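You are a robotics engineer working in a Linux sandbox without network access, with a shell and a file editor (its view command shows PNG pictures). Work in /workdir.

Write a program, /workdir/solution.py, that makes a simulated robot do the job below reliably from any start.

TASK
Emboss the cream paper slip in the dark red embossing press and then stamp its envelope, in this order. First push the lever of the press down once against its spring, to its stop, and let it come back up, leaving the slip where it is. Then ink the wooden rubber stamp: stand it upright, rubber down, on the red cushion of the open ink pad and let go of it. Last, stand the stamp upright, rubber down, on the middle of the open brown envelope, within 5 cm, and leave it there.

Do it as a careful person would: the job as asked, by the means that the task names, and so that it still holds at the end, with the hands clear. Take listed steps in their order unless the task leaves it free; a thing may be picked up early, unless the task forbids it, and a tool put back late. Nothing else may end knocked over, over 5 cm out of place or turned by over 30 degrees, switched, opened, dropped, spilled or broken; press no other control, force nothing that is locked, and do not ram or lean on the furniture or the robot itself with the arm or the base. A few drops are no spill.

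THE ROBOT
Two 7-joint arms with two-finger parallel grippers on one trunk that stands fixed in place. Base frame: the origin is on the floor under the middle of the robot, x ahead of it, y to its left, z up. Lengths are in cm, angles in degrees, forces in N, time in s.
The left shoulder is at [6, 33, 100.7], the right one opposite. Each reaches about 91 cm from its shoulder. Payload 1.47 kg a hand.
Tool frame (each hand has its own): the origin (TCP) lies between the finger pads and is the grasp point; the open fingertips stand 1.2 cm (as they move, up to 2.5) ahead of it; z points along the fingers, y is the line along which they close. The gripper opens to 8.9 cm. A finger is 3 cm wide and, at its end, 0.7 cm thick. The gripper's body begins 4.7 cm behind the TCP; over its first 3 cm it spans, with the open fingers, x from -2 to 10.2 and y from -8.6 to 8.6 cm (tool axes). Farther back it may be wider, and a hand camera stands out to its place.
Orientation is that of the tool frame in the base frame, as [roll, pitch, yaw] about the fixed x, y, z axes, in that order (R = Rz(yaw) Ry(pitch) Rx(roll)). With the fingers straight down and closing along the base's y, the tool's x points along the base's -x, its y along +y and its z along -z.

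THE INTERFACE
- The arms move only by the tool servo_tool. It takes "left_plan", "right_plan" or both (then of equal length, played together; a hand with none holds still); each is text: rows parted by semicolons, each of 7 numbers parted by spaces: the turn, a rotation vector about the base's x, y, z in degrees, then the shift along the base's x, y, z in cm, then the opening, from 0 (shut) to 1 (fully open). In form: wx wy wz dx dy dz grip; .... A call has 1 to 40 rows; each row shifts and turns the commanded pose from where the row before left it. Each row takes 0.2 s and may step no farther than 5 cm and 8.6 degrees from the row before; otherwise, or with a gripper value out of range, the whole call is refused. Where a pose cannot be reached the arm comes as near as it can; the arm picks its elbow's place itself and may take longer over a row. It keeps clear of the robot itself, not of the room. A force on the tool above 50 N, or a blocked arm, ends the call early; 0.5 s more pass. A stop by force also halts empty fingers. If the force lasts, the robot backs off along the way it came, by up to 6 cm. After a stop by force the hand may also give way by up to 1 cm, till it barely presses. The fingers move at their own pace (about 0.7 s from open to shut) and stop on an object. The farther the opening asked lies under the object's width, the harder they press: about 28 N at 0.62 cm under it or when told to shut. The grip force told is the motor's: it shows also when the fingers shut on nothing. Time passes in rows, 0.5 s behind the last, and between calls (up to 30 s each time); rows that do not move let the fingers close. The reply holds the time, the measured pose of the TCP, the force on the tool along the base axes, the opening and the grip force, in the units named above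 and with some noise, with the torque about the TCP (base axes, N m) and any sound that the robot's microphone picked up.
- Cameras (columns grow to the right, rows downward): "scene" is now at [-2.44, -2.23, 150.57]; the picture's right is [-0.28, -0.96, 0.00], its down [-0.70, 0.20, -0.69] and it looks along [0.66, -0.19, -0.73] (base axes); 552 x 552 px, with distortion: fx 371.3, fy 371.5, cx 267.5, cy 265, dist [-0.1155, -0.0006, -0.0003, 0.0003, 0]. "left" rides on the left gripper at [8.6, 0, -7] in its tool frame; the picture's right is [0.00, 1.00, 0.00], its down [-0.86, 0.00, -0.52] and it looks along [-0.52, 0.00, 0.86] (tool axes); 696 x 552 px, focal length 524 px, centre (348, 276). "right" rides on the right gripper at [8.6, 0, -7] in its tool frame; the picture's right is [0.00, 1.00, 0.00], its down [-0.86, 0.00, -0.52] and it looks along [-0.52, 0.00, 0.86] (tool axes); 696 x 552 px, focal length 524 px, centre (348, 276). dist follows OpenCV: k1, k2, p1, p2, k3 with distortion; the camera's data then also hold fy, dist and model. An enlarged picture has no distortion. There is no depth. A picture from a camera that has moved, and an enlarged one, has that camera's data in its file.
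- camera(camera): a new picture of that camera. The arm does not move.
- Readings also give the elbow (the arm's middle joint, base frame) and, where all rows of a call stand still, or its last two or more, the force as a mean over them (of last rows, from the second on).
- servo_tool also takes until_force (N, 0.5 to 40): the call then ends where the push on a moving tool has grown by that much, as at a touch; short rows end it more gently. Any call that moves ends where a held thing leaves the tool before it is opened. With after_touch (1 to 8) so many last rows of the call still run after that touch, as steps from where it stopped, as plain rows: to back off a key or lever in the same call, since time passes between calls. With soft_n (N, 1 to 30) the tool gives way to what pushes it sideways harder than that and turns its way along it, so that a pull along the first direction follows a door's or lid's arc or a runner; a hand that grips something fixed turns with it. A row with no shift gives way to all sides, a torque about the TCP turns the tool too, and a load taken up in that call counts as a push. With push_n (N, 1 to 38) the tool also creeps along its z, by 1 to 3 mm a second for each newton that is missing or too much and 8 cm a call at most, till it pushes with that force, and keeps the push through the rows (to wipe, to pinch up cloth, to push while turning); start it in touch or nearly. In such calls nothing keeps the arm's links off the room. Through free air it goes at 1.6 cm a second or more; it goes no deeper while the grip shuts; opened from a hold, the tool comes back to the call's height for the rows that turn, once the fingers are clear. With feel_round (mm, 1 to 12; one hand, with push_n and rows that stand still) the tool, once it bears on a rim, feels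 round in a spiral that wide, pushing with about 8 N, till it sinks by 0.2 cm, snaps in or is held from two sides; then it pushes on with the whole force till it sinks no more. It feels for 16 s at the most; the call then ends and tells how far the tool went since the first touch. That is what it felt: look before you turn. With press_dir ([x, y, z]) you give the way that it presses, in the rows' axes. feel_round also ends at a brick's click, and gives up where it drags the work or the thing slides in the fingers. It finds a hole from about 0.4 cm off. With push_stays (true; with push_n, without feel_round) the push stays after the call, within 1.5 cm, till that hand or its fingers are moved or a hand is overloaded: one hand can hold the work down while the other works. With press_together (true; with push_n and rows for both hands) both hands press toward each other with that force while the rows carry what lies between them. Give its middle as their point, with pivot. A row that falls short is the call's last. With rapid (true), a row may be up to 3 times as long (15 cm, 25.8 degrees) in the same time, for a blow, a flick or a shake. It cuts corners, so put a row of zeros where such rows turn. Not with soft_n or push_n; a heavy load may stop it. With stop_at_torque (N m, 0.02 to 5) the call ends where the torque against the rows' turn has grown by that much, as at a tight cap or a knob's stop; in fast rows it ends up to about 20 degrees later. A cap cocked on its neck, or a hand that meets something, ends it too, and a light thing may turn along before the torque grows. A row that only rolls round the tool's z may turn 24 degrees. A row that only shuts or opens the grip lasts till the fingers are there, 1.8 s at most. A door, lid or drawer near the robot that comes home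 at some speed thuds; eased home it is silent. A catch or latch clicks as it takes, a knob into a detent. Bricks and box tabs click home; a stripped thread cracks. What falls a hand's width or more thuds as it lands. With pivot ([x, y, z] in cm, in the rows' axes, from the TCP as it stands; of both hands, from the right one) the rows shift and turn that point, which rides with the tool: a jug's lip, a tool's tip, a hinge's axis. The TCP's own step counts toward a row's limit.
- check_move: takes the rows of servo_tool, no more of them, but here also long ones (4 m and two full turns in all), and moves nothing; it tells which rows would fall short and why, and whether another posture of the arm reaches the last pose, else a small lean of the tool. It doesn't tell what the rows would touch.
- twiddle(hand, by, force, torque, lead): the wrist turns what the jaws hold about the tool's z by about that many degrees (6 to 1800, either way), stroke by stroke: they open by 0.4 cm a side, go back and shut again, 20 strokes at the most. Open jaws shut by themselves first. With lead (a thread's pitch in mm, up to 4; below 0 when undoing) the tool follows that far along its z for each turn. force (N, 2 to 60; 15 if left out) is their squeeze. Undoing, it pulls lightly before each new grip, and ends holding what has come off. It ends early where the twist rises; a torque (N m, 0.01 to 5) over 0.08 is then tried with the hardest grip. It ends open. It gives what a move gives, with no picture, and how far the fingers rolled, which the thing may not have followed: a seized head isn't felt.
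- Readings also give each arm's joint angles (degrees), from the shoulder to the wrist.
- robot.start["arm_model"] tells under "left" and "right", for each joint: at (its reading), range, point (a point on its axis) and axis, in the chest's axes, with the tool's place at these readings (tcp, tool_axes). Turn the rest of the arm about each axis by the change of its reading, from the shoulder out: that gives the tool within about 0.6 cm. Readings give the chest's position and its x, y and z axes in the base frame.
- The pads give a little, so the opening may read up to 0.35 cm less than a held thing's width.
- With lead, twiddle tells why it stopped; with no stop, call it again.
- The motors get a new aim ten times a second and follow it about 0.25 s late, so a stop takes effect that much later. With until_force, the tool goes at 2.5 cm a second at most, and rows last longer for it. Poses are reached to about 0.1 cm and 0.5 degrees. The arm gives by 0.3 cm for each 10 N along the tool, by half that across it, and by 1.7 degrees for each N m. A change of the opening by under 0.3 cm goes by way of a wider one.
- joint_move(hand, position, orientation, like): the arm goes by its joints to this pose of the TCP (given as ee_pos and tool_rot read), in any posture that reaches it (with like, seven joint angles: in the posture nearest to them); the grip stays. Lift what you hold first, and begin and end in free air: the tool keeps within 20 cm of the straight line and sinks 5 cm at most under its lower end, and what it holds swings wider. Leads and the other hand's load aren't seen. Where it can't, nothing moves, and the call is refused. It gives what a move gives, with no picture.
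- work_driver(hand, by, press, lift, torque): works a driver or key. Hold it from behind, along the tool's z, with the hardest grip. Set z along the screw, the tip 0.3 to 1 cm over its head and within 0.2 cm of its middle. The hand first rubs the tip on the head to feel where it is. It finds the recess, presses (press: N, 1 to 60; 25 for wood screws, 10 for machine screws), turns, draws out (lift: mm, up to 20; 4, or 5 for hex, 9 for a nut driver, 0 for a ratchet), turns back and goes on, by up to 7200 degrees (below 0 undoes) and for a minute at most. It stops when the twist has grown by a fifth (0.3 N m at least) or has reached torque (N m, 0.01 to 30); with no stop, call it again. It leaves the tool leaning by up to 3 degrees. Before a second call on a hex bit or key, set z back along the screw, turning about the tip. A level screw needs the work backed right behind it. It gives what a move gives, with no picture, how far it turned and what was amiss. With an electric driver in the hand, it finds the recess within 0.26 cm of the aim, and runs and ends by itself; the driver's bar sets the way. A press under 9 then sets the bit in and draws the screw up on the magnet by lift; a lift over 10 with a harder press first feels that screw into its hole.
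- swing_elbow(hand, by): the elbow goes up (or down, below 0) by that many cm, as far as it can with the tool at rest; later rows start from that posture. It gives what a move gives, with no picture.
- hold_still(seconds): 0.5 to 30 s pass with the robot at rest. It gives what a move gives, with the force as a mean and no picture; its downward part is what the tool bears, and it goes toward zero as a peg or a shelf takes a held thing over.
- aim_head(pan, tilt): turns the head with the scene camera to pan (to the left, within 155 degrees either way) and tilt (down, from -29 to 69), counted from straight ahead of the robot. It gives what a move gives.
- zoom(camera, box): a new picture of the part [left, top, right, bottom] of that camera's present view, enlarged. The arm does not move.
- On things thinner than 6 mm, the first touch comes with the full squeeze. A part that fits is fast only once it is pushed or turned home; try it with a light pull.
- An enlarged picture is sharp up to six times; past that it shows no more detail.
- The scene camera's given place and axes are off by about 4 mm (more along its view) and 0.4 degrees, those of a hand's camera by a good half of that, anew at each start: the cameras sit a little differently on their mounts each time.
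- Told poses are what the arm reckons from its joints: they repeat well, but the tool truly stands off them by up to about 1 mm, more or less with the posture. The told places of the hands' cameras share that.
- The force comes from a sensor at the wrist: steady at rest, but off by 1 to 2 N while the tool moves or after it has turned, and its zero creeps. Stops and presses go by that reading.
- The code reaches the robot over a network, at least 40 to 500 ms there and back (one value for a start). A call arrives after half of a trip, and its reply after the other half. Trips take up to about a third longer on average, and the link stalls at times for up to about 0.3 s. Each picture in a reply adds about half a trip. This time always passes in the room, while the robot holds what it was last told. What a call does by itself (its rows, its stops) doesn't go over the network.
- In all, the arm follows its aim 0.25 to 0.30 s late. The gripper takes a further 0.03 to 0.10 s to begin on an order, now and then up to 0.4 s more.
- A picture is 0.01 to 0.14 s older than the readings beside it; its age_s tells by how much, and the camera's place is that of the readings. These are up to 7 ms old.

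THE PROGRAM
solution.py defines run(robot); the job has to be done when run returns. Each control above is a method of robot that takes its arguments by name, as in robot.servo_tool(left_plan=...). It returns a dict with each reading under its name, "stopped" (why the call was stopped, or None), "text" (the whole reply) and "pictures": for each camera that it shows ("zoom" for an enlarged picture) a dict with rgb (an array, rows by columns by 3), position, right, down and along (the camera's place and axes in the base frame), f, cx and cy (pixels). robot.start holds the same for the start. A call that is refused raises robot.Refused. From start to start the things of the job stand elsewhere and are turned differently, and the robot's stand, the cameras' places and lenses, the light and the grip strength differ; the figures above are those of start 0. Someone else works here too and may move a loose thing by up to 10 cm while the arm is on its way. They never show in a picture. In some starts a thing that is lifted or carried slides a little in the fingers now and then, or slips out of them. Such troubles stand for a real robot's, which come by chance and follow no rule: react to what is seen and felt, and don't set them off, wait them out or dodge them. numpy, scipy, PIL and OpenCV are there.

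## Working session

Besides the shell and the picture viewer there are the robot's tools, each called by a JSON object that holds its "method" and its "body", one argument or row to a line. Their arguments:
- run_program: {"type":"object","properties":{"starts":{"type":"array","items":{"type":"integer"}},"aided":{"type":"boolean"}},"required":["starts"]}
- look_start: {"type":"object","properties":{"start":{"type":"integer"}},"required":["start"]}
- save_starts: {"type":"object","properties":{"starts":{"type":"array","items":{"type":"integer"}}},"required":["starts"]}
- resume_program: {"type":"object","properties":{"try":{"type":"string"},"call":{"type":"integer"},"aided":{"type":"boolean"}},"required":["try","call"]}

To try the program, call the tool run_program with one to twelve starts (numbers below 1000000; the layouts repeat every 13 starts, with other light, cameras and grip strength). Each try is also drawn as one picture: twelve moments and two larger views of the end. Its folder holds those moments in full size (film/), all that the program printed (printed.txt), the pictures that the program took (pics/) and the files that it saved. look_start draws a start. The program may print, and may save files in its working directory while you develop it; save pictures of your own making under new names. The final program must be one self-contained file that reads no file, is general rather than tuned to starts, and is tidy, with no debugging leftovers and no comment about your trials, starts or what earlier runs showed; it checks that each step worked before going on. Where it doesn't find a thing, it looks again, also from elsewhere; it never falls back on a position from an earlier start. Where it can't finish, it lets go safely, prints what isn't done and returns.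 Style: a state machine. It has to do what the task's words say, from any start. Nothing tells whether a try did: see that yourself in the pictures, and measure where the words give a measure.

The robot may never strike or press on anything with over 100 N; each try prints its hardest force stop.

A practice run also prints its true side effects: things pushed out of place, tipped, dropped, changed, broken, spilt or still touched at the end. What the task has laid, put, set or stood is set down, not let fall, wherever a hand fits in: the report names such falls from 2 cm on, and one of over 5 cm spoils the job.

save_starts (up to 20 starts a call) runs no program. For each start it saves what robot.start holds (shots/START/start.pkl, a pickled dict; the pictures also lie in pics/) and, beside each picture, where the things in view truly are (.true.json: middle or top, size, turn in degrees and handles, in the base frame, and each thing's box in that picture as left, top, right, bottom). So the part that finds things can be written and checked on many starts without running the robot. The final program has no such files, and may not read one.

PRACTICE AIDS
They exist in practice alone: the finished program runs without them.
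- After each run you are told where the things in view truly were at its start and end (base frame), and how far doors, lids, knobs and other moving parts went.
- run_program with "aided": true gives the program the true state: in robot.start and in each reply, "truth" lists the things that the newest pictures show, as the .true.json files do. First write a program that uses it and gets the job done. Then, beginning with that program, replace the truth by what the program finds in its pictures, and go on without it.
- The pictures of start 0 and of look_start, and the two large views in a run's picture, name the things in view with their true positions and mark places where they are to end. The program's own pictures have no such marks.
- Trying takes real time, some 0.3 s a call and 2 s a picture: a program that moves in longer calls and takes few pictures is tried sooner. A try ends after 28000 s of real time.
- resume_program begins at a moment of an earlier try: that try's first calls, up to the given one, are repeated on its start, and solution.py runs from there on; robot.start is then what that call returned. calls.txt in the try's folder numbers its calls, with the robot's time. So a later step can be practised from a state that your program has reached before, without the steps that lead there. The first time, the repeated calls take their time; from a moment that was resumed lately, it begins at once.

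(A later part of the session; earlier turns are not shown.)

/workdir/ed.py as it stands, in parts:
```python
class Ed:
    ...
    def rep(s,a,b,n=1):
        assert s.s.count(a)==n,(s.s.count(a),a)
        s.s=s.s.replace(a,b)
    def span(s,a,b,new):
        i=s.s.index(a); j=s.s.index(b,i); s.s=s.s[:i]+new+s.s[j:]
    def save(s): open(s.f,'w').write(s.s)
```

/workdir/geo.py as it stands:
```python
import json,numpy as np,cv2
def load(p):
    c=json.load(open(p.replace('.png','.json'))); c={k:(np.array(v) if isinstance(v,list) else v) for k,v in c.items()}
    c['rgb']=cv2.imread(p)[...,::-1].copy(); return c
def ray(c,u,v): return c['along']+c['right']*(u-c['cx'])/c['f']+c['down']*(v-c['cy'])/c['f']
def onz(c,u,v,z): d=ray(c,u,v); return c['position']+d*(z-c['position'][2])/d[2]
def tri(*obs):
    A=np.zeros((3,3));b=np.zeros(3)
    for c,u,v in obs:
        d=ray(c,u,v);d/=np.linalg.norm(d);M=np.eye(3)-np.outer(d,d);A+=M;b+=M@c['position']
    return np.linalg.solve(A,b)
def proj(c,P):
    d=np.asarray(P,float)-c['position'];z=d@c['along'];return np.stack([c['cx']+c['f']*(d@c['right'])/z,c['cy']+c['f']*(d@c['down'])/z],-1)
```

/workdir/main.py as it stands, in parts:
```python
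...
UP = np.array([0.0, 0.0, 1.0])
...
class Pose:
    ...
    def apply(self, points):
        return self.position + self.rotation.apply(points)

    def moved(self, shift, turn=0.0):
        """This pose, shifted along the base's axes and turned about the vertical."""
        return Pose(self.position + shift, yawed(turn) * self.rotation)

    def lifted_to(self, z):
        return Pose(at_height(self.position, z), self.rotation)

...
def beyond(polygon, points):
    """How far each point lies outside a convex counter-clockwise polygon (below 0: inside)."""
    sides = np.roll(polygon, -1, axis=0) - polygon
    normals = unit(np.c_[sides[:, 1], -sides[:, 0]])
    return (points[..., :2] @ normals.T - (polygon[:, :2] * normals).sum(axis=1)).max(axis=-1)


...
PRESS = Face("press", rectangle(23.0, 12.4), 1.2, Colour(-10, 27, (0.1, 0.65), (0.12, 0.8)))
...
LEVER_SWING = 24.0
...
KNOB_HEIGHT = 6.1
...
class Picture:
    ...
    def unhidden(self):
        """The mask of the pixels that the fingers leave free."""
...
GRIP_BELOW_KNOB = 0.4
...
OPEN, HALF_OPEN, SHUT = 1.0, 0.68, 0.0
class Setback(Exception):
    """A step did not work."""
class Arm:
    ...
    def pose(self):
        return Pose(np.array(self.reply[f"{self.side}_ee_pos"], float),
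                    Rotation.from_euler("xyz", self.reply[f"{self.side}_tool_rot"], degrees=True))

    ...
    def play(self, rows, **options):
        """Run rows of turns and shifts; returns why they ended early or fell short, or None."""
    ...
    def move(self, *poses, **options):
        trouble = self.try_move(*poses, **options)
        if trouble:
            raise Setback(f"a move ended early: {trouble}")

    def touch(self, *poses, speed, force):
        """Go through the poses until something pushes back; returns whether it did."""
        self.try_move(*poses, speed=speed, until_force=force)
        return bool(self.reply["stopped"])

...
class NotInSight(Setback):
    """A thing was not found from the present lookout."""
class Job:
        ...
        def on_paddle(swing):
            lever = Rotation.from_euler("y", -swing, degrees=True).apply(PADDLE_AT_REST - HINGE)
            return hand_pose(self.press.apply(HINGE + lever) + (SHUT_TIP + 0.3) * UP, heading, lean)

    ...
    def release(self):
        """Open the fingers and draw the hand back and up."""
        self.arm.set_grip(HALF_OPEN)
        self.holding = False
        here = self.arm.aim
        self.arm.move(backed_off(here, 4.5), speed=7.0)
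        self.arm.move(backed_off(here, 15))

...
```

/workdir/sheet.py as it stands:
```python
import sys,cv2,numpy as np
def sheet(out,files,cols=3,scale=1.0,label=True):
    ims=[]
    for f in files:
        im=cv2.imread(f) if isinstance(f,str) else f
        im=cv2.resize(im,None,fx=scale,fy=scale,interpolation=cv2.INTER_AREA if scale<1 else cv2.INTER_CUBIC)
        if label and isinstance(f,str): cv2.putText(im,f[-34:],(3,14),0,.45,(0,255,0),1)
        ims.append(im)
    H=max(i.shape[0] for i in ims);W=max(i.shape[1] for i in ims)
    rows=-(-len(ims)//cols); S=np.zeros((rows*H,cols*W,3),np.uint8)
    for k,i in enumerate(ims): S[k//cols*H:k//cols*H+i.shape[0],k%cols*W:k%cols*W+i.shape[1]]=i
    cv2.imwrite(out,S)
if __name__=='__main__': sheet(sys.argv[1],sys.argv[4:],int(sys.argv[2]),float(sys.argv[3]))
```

```bash
cd /workdir && cat ed.py harness.py faults.py proof.py t10.py; ls runs | tail -30
```

```text
class Ed:
    def __init__(s,f='main.py'): s.f=f; s.s=open(f).read()
    def rep(s,a,b,n=1):
        assert s.s.count(a)==n,(s.s.count(a),a)
        s.s=s.s.replace(a,b)
    def span(s,a,b,new):
        i=s.s.index(a); j=s.s.index(b,i); s.s=s.s[:i]+new+s.s[j:]
    def save(s): open(s.f,'w').write(s.s)


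# ======== practice harness (not part of the final program)
import pickle as _pk, time as _tm
class _Spy:
    def __init__(s,robot):
        s._r=robot; s.start=robot.start; s.Refused=robot.Refused; s.W={}; s.shots=[]; s.log=[]; s.last=robot.start; s.state='start'; s.force_stop=None; s.note(robot.start); s.W0=dict(s.W)
    def note(s,r):
        for t in r.get('truth',[]): s.W[t['name']]=t
    def __getattr__(s,n):
        if n=='fault': raise AttributeError(n)
        def f(**k):
            k=HOOK(s,n,k) or k
            r=getattr(s._r,n)(**k); s.note(r)
            if s.force_stop: r['stopped']=s.force_stop; s.force_stop=None; s.fault.pop(0); t=s.W['rubber stamp']; print('  dropped ->',t['centre'],t['tilt'],r['right_gripper_width'])
            if n=='camera': s.shots.append((s.state,r['pictures']['right']['position'],dict(s.W),s.last['right_ee_pos'],s.last['right_gripper_width'],s.last['right_tool_rot']))
            else:
                s.last=r; t=s.W.get('rubber stamp',{})
                ex=[(a,str(v)[:120]) for a,v in r.items() if a not in s.start and 'allow' not in a and 'mean' not in a]
                s.log.append(' '.join(map(str,(s.state,r['time'],r['right_ee_pos'],r['right_contact_force'],r['right_gripper_width'],t.get('handles',[0])[0],t.get('yaw'),t.get('tilt'),'lev',s.W.get('embosser lever',{}).get('now'),np.round(r['right_joint angles']).astype(int),ex))))
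            return r
        return f
def HOOK(s,n,k): return None
def run(robot):
    spy=_Spy(robot); job=Job(spy); spy.job=job; info=[]
    def wrap(name):
        f=getattr(job,name)
        def g():
            spy.state=name; t=_tm.process_time()
            BEFORE(spy,job,name)
            out=f(); W=spy.W
            spy.log.append(f'# {name} cpu {_tm.process_time()-t:.1f}')
            if name=='plan':
                info.append((len(spy.shots),job.destinations[0].name,[(p.position,p.rotation.as_matrix()) for p in (job.destination,job.stamp,job.take,job.put,job.press)]))
                o=job.obstacles(); e=job.stamp.position-W['rubber stamp']['handles'][0] if W else 0
                print('  plan swing %d %d lean %d gaps %.1f %.1f %.1f'%(job.take.yaw-outward(job.take.position),job.put.yaw-outward(job.put.position),round(-job.take.rotation.as_euler('xyz',degrees=True)[1]),clearance(job.take,o),clearance(job.route[1],o),clearance(job.put,o)),'err',np.round(e,1),'glass',np.round(job.glass.mean(0)[:2]-(W['flared glass']['centre'][:2] if W else 0),1))
            return out
        setattr(job,name,g)
    for st in State:
        if st is not State.END: wrap(st.name.lower())
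    try: job.run()
    finally:
        _pk.dump(spy.shots,open('shots.pkl','wb')); _pk.dump(dict(seat=job.arm.seat_error,gain=job.arm.colour_gain,table=job.table,plans=info),open('info.pkl','wb')); open('log.txt','w').write('\n'.join(spy.log))
def BEFORE(spy,job,name): pass

_LAY=np.array([(70.8,-34),(77,-21.1),(70.3,-40.2),(72,-27.1),(70.6,-30.8),(71.8,-39.1),(81.2,-18.6),(75.9,-23.4),(81,-24.9),(77.7,-16),(79.2,-21.5),(78.8,-21.7),(81.4,-20.6)])
def _fault(s):
    if not hasattr(s,'fault'):
        s.fault=list(FAULTS.get(int(np.argmin(np.linalg.norm(_LAY-s.W0['rubber stamp']['centre'][:2],axis=1))),[])); print('  FAULT',s.fault)
    return s.fault[0] if s.fault else ('',None)
def HOOK(s,n,k):
    f=_fault(s)
    if f[0]=='drop' and s.state=='carry' and n=='servo_tool' and s.job.destinations[0].name[0]==f[1]:
        rows=k['right_plan'].split('; ')
        if len(rows)>5:
            i=int(f[2]*(len(rows)-1)); rows+=['0 0 0 0 0 0 0']*4
            for j in (i,i+1): rows[j]=rows[j].rsplit(' ',1)[0]+' 0.5'
            s.force_stop='the held thing has left the tool'
            return dict(k,right_plan='; '.join(rows[:i+3]+['0 0 0 0 0 0 0']*2))
def BEFORE(s,job,name):
    f=_fault(s)
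    if f[0]=='stamp' and name=='grasp' and job.destinations[0].name[0]==f[1]:
        d=np.array([*f[2],0.]); job.stamp,job.take,job.route[0]=(p.moved(d) for p in (job.stamp,job.take,job.route[0])); s.fault.pop(0)
    if f[0]=='dest' and name=='grasp' and job.destinations[0].name[0]==f[1]:
        d=np.array([*f[2],0.]); job.destination,job.put,job.route[2]=(p.moved(d) for p in (job.destination,job.put,job.route[2])); s.fault.pop(0)
"""crops of the survey pictures taken after the last two releases"""
import sys,glob,os,re,cv2,numpy as np
from geo import load,proj
from sheet import sheet
A=[];B=[]
for d in sorted(glob.glob(sys.argv[1]),key=lambda d:int(d.split('start')[-1])):
    n=int(d.split('start')[-1]); dy={2:-5,5:-5,8:-5,9:5}.get(n%13,0)
    F=sorted(glob.glob(d+'/pics/*_right.png'),key=lambda f:int(os.path.basename(f).split('_')[0]))
    def crop(fs,P,h):
        cs=[load(f) for f in fs]; c=min(cs,key=lambda c:abs(abs(c['position'][1]-P[1])-11)); u,v=np.int32(proj(c,P))
        im=cv2.copyMakeBorder(c['rgb'][...,::-1].copy(),h,h,h,h,cv2.BORDER_CONSTANT)[v:v+2*h,u:u+2*h]
        im=cv2.resize(im,(220,220),interpolation=cv2.INTER_CUBIC); cv2.putText(im,str(n),(3,14),0,.5,(0,255,0),2); return im
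    A.append(crop(F[-10:-7],(84,-4+dy,78),90)); B.append(crop(F[-3:],(83,-34+dy,76),125))
sheet('v/a.png',A+B,6,1)
from rp import *
from main import *
from sheet import sheet
import sys
def best(pictures,knob_heights):
    spots=[]
    for picture in pictures:
        z = knob_heights[0]
        view = TopView(picture, *picture.field(z), 0.08)
        for spot, z in product(knob_spots(view, 2), knob_heights):
            knob = picture.eye + (spot - picture.eye) * (z - picture.eye[2]) / (spot[2] - picture.eye[2])
            if all(np.linalg.norm(knob - other) > 0.4 for other in spots): spots.append(knob)
    return max((fit_stamp(pictures, knob) for knob in spots), key=lambda fit: fit[0])
ims=[]
for d in ('runs/011_start10','runs/011_start0','runs/011_start1'):
    P,I=pics(d); S=[p for p in P if p.tag=='survey' and p.W['rubber stamp']['tilt']>45]
    for i in range(0,12,3):
        s,pose=best(S[i:i+3],I['table']+KNOB_HEIGHT+np.array([0,1.15]))
        vs=[TopView(p,pose.position,8,.08) for p in S[i:i+3]]
        print(d,i,'%.2f'%s,pose.position.round(1),[round(float(stamp_match(v,pose)),2) for v in vs if sample(v.seen, v.pixels(pose.position + ring(1.0))).mean() > 0.9])
        if i==0 or s>.45:
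            p=S[i+1]; im=np.ascontiguousarray(np.uint8(np.clip(p.rgb[...,::-1],0,1)*255))
            for part in (KNOB,BLOCK): cv2.polylines(im,[np.int32(hull(p.pixels(pose.apply(part))))],True,(0,255,0),1)
            ims.append(im)
sheet('v/a.png',ims,3,.8)
009_start26
009_start27
009_start28
009_start29
009_start30
009_start31
009_start32
009_start33
009_start34
009_start35
009_start36
009_start37
010_start1001
010_start10019
010_start11021
010_start12024
010_start2003
010_start3005
010_start4007
010_start5009
010_start6011
010_start7013
010_start8015
010_start9017
011_start0
011_start1
011_start10
011_start3
011_start4
011_start7
```

```bash
cd /workdir && grep -h push_lever runs/011_start4/log.txt | cut -c1-330; echo; grep -h push_lever runs/011_start0/log.txt | cut -c1-330; echo; grep -h set_down runs/011_start4/log.txt | cut -c1-330; ls runs/011_start4; cat runs/011_start4/printed.txt
```

```text
push_lever 29.6 [60.24, -9.89, 93.78] [5.6, 0.4, 9.1] 0.0 [70.6, -30.8, 81.1] 52.0 0 lev -24.0 [14 25 12 89 -5 66 26] []
push_lever 35.4 [57.32, -9.96, 84.86] [0.7, 0.1, 1.0] 0.0 [70.6, -30.8, 81.1] 52.0 0 lev -0.4 [ 14  25  11 104  -6  51  28] [('heard', 'thud'), ('stopped in row 24 (right hand)', "the force on the tool changed by as much as was asked; the commanded pose now lies on the row's line, as far along as th")]
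push_lever 37.3 [57.32, -9.96, 84.81] [-6.9, -3.8, 15.3] 0.0 [70.6, -30.8, 81.1] 52.0 0 lev -0.2 [ 14  26  11 104  -6  52  28] []
push_lever 42.5 [60.23, -9.88, 93.81] [0.2, 0.0, -0.8] 0.0 [70.6, -30.8, 81.1] 52.0 0 lev -24.0 [14 25 11 90 -5 66 26] []
push_lever 44.0 [60.21, -9.87, 97.7] [0.3, 0.2, -0.3] 0.0 [70.6, -30.8, 81.1] 52.0 0 lev -24.0 [14 24 11 85 -4 72 26] []
push_lever 67.9 [60.29, -9.96, 93.85] [0.2, 0.3, -0.2] 0.0 [70.6, -30.8, 81.1] 52.0 0 lev -24.0 [26 24 -3 90  1 66 22] []
push_lever 74.0 [57.33, -9.95, 84.87] [0.6, -0.3, 1.5] 0.0 [70.6, -30.8, 81.1] 52.0 0 lev -0.4 [ 26  25  -2 104   1  51  23] [('heard', 'thud'), ('stopped in row 24 (right hand)', "the force on the tool changed by as much as was asked; the commanded pose now lies on the row's line, as far along as th")]
push_lever 75.9 [57.33, -9.95, 84.82] [-6.5, -3.7, 15.7] 0.0 [70.6, -30.8, 81.1] 52.0 0 lev -0.2 [ 26  25  -2 104   1  51  23] []
push_lever 81.0 [60.28, -9.98, 93.78] [-0.6, -0.7, -0.3] 0.0 [70.6, -30.8, 81.1] 52.0 0 lev -24.0 [25 24 -2 89  1 66 22] []
push_lever 82.5 [60.29, -9.96, 97.71] [0.2, -0.2, 0.1] 0.0 [70.6, -30.8, 81.1] 52.0 0 lev -24.0 [25 23 -2 84  1 72 22] []
# push_lever cpu 0.0

push_lever 23.2 [60.29, -10.14, 93.98] [-0.3, -0.5, 0.1] 0.0 [70.8, -34.0, 81.1] 14.0 0 lev -24.0 [21 24  2 89 -1 66 23] []
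push_lever 28.7 [57.31, -10.13, 84.9] [0.5, -0.2, 1.2] 0.0 [70.8, -34.0, 81.1] 14.0 0 lev -0.4 [ 22  25   3 104  -2  51  25] [('heard', 'thud'), ('stopped in row 24 (right hand)', "the force on the tool changed by as much as was asked; the commanded pose now lies on the row's line, as far along as th")]
push_lever 30.3 [57.32, -10.12, 84.85] [-5.6, -3.1, 13.7] 0.0 [70.8, -34.0, 81.1] 14.0 0 lev -0.3 [ 22  25   3 104  -1  51  25] []
push_lever 35.4 [60.27, -10.16, 93.98] [0.2, -0.1, -0.2] 0.0 [70.8, -34.0, 81.1] 14.0 0 lev -24.0 [21 24  3 89 -1 66 23] []
push_lever 36.5 [60.32, -10.15, 98.0] [0.2, 0.5, -1.2] 0.0 [70.8, -34.0, 81.1] 14.0 0 lev -24.0 [21 23  3 84 -1 73 23] []
# push_lever cpu 0.0

set_down 197.2 [83.87, -3.79, 82.02] [0.2, 0.4, 0.2] 3.1 [83.9, -3.8, 82.3] 29.0 1 lev -24.0 [ 37  72 -32  49  28  30   9] [('stopped in row 11 (right hand)', "the force on the tool changed by as much as was asked; the commanded pose now lies on the row's line, as far along as th")]
set_down 198.9 [83.87, -3.79, 82.02] [-0.2, 0.4, 0.3] 6.05 [83.9, -3.8, 82.2] 29.0 0 lev -24.0 [ 37  72 -32  49  28  30   9] []
set_down 200.8 [81.2, -4.11, 86.69] [0.1, 0.1, -0.1] 6.05 [83.9, -3.8, 82.2] 29.0 0 lev -24.0 [ 43  60 -33  65  28  28   6] []
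set_down 202.8 [75.08, -4.71, 97.91] [-0.2, 0.5, 0.2] 6.05 [83.9, -3.8, 82.2] 29.0 0 lev -24.0 [ 54  40 -40  83  22  31   8] []
# set_down cpu 0.0
set_down 322.6 [81.54, -33.81, 81.0] [-0.1, 0.0, 0.1] 3.02 [81.6, -33.9, 81.2] 18.0 0 lev -24.0 [ -5  49   4  87 -12   8   8] [('stopped in row 17 (right hand)', "the force on the tool changed by as much as was asked; the commanded pose now lies on the row's line, as far along as th")]
set_down 324.3 [81.54, -33.81, 81.0] [0.0, 0.0, -0.2] 6.01 [81.6, -33.9, 81.2] 18.0 0 lev -24.0 [ -5  49   4  87 -12   8   8] []
set_down 326.4 [78.86, -33.74, 85.7] [0.0, -0.1, 0.1] 6.01 [81.6, -33.9, 81.2] 18.0 0 lev -24.0 [ -6  39   5  96 -11   9   8] []
set_down 328.4 [72.62, -33.71, 96.82] [-0.2, -0.4, -0.3] 6.01 [81.6, -33.9, 81.2] 18.0 0 lev -24.0 [-10  18   9 109  -8  17   5] []
# set_down cpu 0.0
calls.txt
film
film.png
info.pkl
log.txt
pics
printed.txt
shots.pkl
solution.py
  FAULT [('dest', 'i', (-6, -5)), ('stamp', 'e', (-1.5, 0)), ('drop', 'e', 0.9)]
PUSH_LEVER: the lever's stop was not felt
The slip is embossed and the lever is back up.
  plan swing 35 -20 lean 34 gaps 9.6 3.0 4.6 err [-0.   0.1  0.1] glass [-1.2  0.2]
CARRY: the ink cushion is not where it was
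  plan swing 25 -15 lean 36 gaps 8.6 2.4 3.7 err [-0.   0.1  0.2] glass [-1.2  0.2]
The stamp stands on the ink cushion.
  plan swing 0 0 lean 36 gaps 4.0 4.1 4.0 err [-0.   0.1  0.4] glass [-1.2  0.2]
GRASP: the stamp is not where it was
  plan swing 0 0 lean 36 gaps 4.0 3.8 4.0 err [-0.1  0.   0.4] glass [-1.5  0.2]
  dropped -> [78.1, -29.4, 79.0] 0 0.0
CARRY: a move ended early: the held thing has left the tool
  plan swing -5 0 lean 36 gaps 2.7 4.2 4.1 err [-0.   0.   0.1] glass [-1.5  0.2]
The stamp stands on the envelope.
```

```bash
cd /workdir && python3 - <<'E'
import glob,re
for f in sorted(glob.glob('runs/0*/log.txt')):
    L=[l for l in open(f) if l.startswith('push_lever')]
    if not L: continue
    out=[]
    for l in L[:4]:
        m=re.findall(r'\[([^\]]*)\]',l)
        z=float(m[0].split(',')[2]); F=float(m[1].split(',')[2])
        out.append('%.2f/%.1f'%(z,F))
    S=[l for l in open(f) if l.startswith('set_down') ]
    o2=[]
    for l in S:
        m=re.findall(r'\[([^\]]*)\]',l)
        z=float(m[0].split(',')[2]); F=float(m[1].split(',')[2])
        o2.append('%.2f/%.1f'%(z,F))
    print(f.split('/')[1],*out,'|',*o2[::4])
E
```

```text
008_start21 93.84/1.2 85.04/1.8 85.00/14.4 93.76/-0.2 | 82.37/0.4 81.20/0.1
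008_start22 93.58/-3.8 84.93/1.4 84.90/13.9 93.62/0.0 | 82.12/0.3 82.20/0.3 80.87/0.3
008_start25 93.61/-0.3 84.93/1.4 84.88/15.8 93.67/-0.4 | 82.16/0.6 81.20/0.7
009_start26 93.71/0.8 84.99/1.4 84.96/14.2 93.66/-0.3 | 82.20/0.4 81.28/1.3
009_start27 93.58/0.6 84.90/1.4 84.86/13.6 93.58/-0.1 | 82.03/0.6 81.24/0.3
009_start28 93.84/-1.8 85.01/1.5 84.96/14.9 93.71/0.0 | 82.13/0.1 82.16/0.7
009_start29 93.63/-0.3 84.92/1.6 84.87/15.2 93.57/-0.4 | 82.21/0.2 81.07/0.7
009_start30 93.54/-1.3 84.96/1.5 84.92/15.1 93.61/0.0 | 82.15/0.4 81.41/0.2
009_start31 93.54/0.0 84.92/1.5 84.87/15.6 93.51/-0.3 | 82.24/0.4 80.99/0.7
009_start32 93.62/-0.2 84.98/1.2 84.92/15.0 93.55/0.0 | 82.33/0.5 81.15/0.7
009_start33 93.57/-0.4 84.94/1.5 84.88/14.7 93.58/-0.2 | 83.49/1.7 82.30/0.2 81.34/0.5
009_start34 93.53/-1.3 84.84/1.6 84.79/14.7 93.58/-0.1 | 81.96/0.5 81.05/0.6
009_start35 93.71/-3.1 84.92/1.4 84.88/14.9 93.65/-0.3 | 82.50/0.6 81.03/0.3
009_start36 93.55/1.9 84.97/1.5 84.91/14.9 93.51/-0.3 | 82.06/0.6 81.20/0.2
009_start37 93.73/0.4 85.03/1.6 84.97/15.9 93.73/0.0 | 82.24/0.3 80.49/0.7
011_start0 93.98/0.1 84.90/1.2 84.85/13.7 93.98/-0.2 | 82.17/1.1
011_start1 93.97/-0.4 84.96/1.7 84.91/14.2 93.95/0.0 |
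011_start10 93.91/0.2 84.95/1.4 84.91/15.8 93.84/-0.3 | 82.12/0.8
011_start3 94.08/0.1 84.96/1.1 84.88/15.8 93.91/-0.4 | 82.33/0.3 81.17/0.7
011_start4 93.78/9.1 84.86/1.0 84.81/15.3 93.81/-0.8 | 82.02/0.2 81.00/0.1
011_start7 93.92/0.7 84.96/1.3 84.89/15.5 93.86/0.0 | 82.27/0.4 81.12/0.3
```

```bash
cd /workdir && time python3 t10.py; cat runs/011_start{10,0,1}/printed.txt; cat rp.py
```

```text
runs/011_start10 0 0.52 [62.6 -8.6 82.2] [0.52]
runs/011_start10 3 0.52 [62.6 -8.6 82.2] [0.52]
runs/011_start10 6 0.33 [ 62.4 -11.2  83. ] [0.26, 0.39]
runs/011_start10 9 0.43 [ 66.3 -11.4  82.2] [0.42]
runs/011_start0 0 0.32 [ 90.2 -57.3  82.3] [0.32]
runs/011_start0 3 0.35 [ 90.3 -64.9  82.3] []
runs/011_start0 6 0.27 [66.  -8.7 82. ] [0.03, 0.4, 0.36]
runs/011_start0 9 0.33 [ 65.2 -11.6  82.3] [0.34, 0.35, 0.28]
runs/011_start1 0 0.38 [ 61.8 -11.1  81. ] [0.42, 0.34]
runs/011_start1 3 0.43 [80.  -9.2 81.1] [0.42]
runs/011_start1 6 0.24 [60.9 -8.3 82. ] [0.14, 0.27]
runs/011_start1 9 0.34 [ 65.3 -11.2  82.3] [0.32, 0.38]
  FAULT [('drop', 'e', 0.15)]
The slip is embossed and the lever is back up.
  plan swing -20 20 lean 38 gaps 2.4 4.2 4.8 err [-0.   0.   0.2] glass [0.6 0. ]
The stamp stands on the ink cushion.
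  plan swing 0 0 lean 36 gaps 3.9 3.7 4.4 err [0.  0.1 0.3] glass [-0.  0.]
  dropped -> [81.1, -13.5, 77.0] 88 0.0
CARRY: a move ended early: the held thing has left the tool
  plan swing 9 0 lean 40 gaps -1.5 11.5 4.9 err [-17.9   7.    5.2] glass [0.3 0. ]
GRASP: the stamp is not where it was
  plan swing 9 0 lean 40 gaps -1.5 11.5 5.1 err [-17.9   7.    5.2] glass [0.6 0. ]
GRASP: the stamp is not where it was
FIND_STAMP: no upright stamp is in sight
FIND_STAMP: no upright stamp is in sight
FIND_STAMP: no upright stamp is in sight
FIND_STAMP: no upright stamp is in sight
FIND_STAMP: no upright stamp is in sight
FIND_STAMP: no upright stamp is in sight
FIND_STAMP: no upright stamp is in sight
Not done: standing the stamp on the envelope.
  FAULT [('drop', 'i', 0.25), ('drop', 'e', 0.5)]
The slip is embossed and the lever is back up.
  plan swing 15 -15 lean 36 gaps 12.5 3.8 3.7 err [-0.  -0.1  0.3] glass [0.6 0. ]
  dropped -> [74.4, -27.7, 79.0] 0 0.0
CARRY: a move ended early: the held thing has left the tool
  plan swing 9 -10 lean 36 gaps 6.9 4.1 3.6 err [-0.  -0.1  0.2] glass [0.6 0. ]
The stamp stands on the ink cushion.
  plan swing 0 0 lean 36 gaps 3.9 3.3 5.0 err [-0.1 -0.1  0.5] glass [0.9 0. ]
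  dropped -> [79.9, -24.1, 76.6] 89 0.0
CARRY: a move ended early: the held thing has left the tool
FIND_STAMP: no upright stamp is in sight
FIND_STAMP: no upright stamp is in sight
FIND_STAMP: no upright stamp is in sight
FIND_STAMP: no upright stamp is in sight
FIND_STAMP: no upright stamp is in sight
FIND_STAMP: no upright stamp is in sight
FIND_STAMP: no upright stamp is in sight
FIND_STAMP: no upright stamp is in sight
Not done: standing the stamp on the envelope.
  FAULT [('drop', 'i', 0.45)]
The slip is embossed and the lever is back up.
  plan swing 15 -15 lean 36 gaps 4.3 4.0 3.7 err [-0.   0.2  0.1] glass [0.9 0.3]
  dropped -> [81.3, -9.8, 77.1] 84 0.0
CARRY: a move ended early: the held thing has left the tool
FIND_STAMP: no upright stamp is in sight
FIND_STAMP: no upright stamp is in sight
FIND_STAMP: no upright stamp is in sight
FIND_STAMP: no upright stamp is in sight
FIND_STAMP: no upright stamp is in sight
FIND_STAMP: no upright stamp is in sight
FIND_STAMP: no upright stamp is in sight
FIND_STAMP: no upright stamp is in sight
FIND_STAMP: no upright stamp is in sight
Not done: standing the stamp on the ink cushion, standing the stamp on the envelope.
import glob,pickle,os,numpy as np,cv2
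import main as M
from geo import load
from scipy.spatial.transform import Rotation
def pics(d):
    S=pickle.load(open(d+'/shots.pkl','rb')); F=sorted(glob.glob(d+'/pics/*_right.png'),key=lambda f:int(os.path.basename(f).split('_')[0]))[1:]
    I=pickle.load(open(d+'/info.pkl','rb')); out=[]
    for s,f in zip(S,F):
        c=load(f); axes=np.array([c['right'],c['down'],c['along']],float)
        p=M.Picture(np.float32(c['rgb'])/256*I.get('gain',1),c['position']+I['seat']@axes,axes,c['f'],np.array([c['cx'],c['cy']]),M.Pose(np.array(s[3],float),Rotation.from_euler('xyz',s[5],degrees=True)),s[4])
        p.tag=s[0];p.W=s[2];p.file=f; out.append(p)
    return out,I
def true_stamp(p):
    t=p.W['rubber stamp']; return M.Pose(np.array(t['handles'][0],float),M.yawed(t['yaw']))
real	0m35.947s
user	0m35.660s
sys	0m0.719s
```

```bash
cd /workdir && cp main.py main_v2.py && python3 - <<'E'
from ed import Ed
e=Ed()
e.span("        above = on_paddle(0).moved(2.5 * UP)\n","        self.arm.move(above.moved(4 * UP))\n        self.pictures = []",
'''        arc = [on_paddle(swing) for swing in np.arange(0, LEVER_SWING + 7, 3)]
        above = arc[0].moved(2.5 * UP)
        self.arm.grip = SHUT
        self.arm.move(above.moved(4 * UP), above)
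        stopped = self.arm.press_to_stop(arc)
        lowest = self.arm.pose.height
        self.lever_pushed = stopped and abs(lowest - on_paddle(LEVER_SWING).height) < 2.0
        self.arm.move(*[pose for pose in reversed(arc) if pose.height > lowest], above, speed=4.0)
''')
e.rep('''    @property
    def yaw(self):
''','''    @property
    def height(self):
        return self.position[2]

    @property
    def yaw(self):
''')
e.rep('''    def rest(self, rows=1):
        self.play([np.zeros(6)] * rows)
''','''    def press_to_stop(self, poses):
        """Go down through the poses until something does not yield to a firm push; returns whether it did."""
        while self.aim.height > poses[-1].height:
            if not self.touch(*[pose for pose in poses if pose.height < self.aim.height], speed=2.5, force=8):
                break
            height, force = self.pose.height, self.upward_force
            self.move(self.aim.moved(-0.9 * UP), speed=1.5)
            if self.upward_force - force > 6 and height - self.pose.height < 0.4:
                return True
        return False

    def lower(self, pose):
        """Lower a held thing until it stands, at about this pose; returns whether it does.

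        A touch that comes early counts only when it is felt again at the same height.
        """
        last = np.inf
        while self.touch(pose.moved(-1.0 * UP), speed=1.2, force=3):
            if self.pose.height < pose.height + 0.8 or self.pose.height > last - 0.2:
                return True
            last = self.pose.height
        return False

    def rest(self):
        self.play([np.zeros(6)])
''')
e.rep('''        self.lower(self.put)
''','''        if not self.arm.lower(self.put):
            raise Setback("nothing was felt under the stamp")
''')
e.span("    def lower(self, pose):\n        if not self.arm.touch","    def release(self):","")
e.rep('''            self.arm.touch(self.arm.aim.moved(-4.0 * UP), speed=1.2, force=3)
''','''            self.arm.lower(self.arm.aim.lifted_to(self.table + GRIP_HEIGHT))
''')
e.rep('''GRIP_BELOW_KNOB = 0.4
''','''GRIP_BELOW_KNOB = 0.4
GRIP_HEIGHT = KNOB_HEIGHT - GRIP_BELOW_KNOB
''')
e.rep("(KNOB_HEIGHT - GRIP_BELOW_KNOB) * UP","GRIP_HEIGHT * UP")
e.rep("CARRY_GAP + KNOB_HEIGHT - GRIP_BELOW_KNOB","CARRY_GAP + GRIP_HEIGHT")
e.rep("min(gaps) > -2.0","min(gaps) > -0.5")
e.rep('''        if self.stamp is None:
            raise NotInSight("no upright''','''        if self.stamp is None or beyond(self.press.apply(PRESS.outline), self.stamp.position) < 0:
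            raise NotInSight("no upright''')
e.save()
E
grep -n "position\[2\]" main.py; awk 'length>120' main.py
```

```text
41:        return self.position[2]
790:        self.arm.move(self.arm.aim.lifted_to(first.position[2]))
958:        if abs(self.stamp.position[2] - KNOB_HEIGHT - place.position[2]) > 0.8:
973:        seen = find_stamp([self.arm.look()], [self.stamp.position[2]], near=self.stamp.position)
998:            here = self.arm.aim.lifted_to(start.position[2])
1005:        if self.table is not None and self.arm.aim.position[2] < self.table + 15:
    pixels = np.vstack([cv2.GaussianBlur(p.rgb, (0, 0), 8)[::4, ::4][p.unhidden[::4, ::4] > 0] for p in pictures]) + 1e-3
```

```bash
cd /workdir && python3 - <<'E'
from ed import Ed
e=Ed()
e.rep("first.position[2]","first.height")
e.rep("abs(self.stamp.position[2] - KNOB_HEIGHT - place.position[2])","abs(self.stamp.height - KNOB_HEIGHT - place.height)")
e.rep("[self.stamp.position[2]]","[self.stamp.height]")
e.rep("start.position[2]","start.height")
e.rep("self.arm.aim.position[2]","self.arm.aim.height")
e.rep('''    pixels = np.vstack([cv2.GaussianBlur(p.rgb, (0, 0), 8)[::4, ::4][p.unhidden[::4, ::4] > 0] for p in pictures]) + 1e-3
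''','''    pixels = 1e-3 + np.vstack([cv2.GaussianBlur(picture.rgb, (0, 0), 8)[::4, ::4][picture.unhidden[::4, ::4] > 0]
                               for picture in pictures])
''')
e.save()
E
grep -h "plan swing" runs/00[89]*/printed.txt | awk '{print $8,$9,$10}' | tr ' ' '\n' | sort -n | head -5; python3 -m pyflakes main.py 2>&1 | head; python3 -c "import main"; cp main.py solution.py
```

```text
1.6
1.8
2.3
2.4
2.4
python3.13: No module named pyflakes
```

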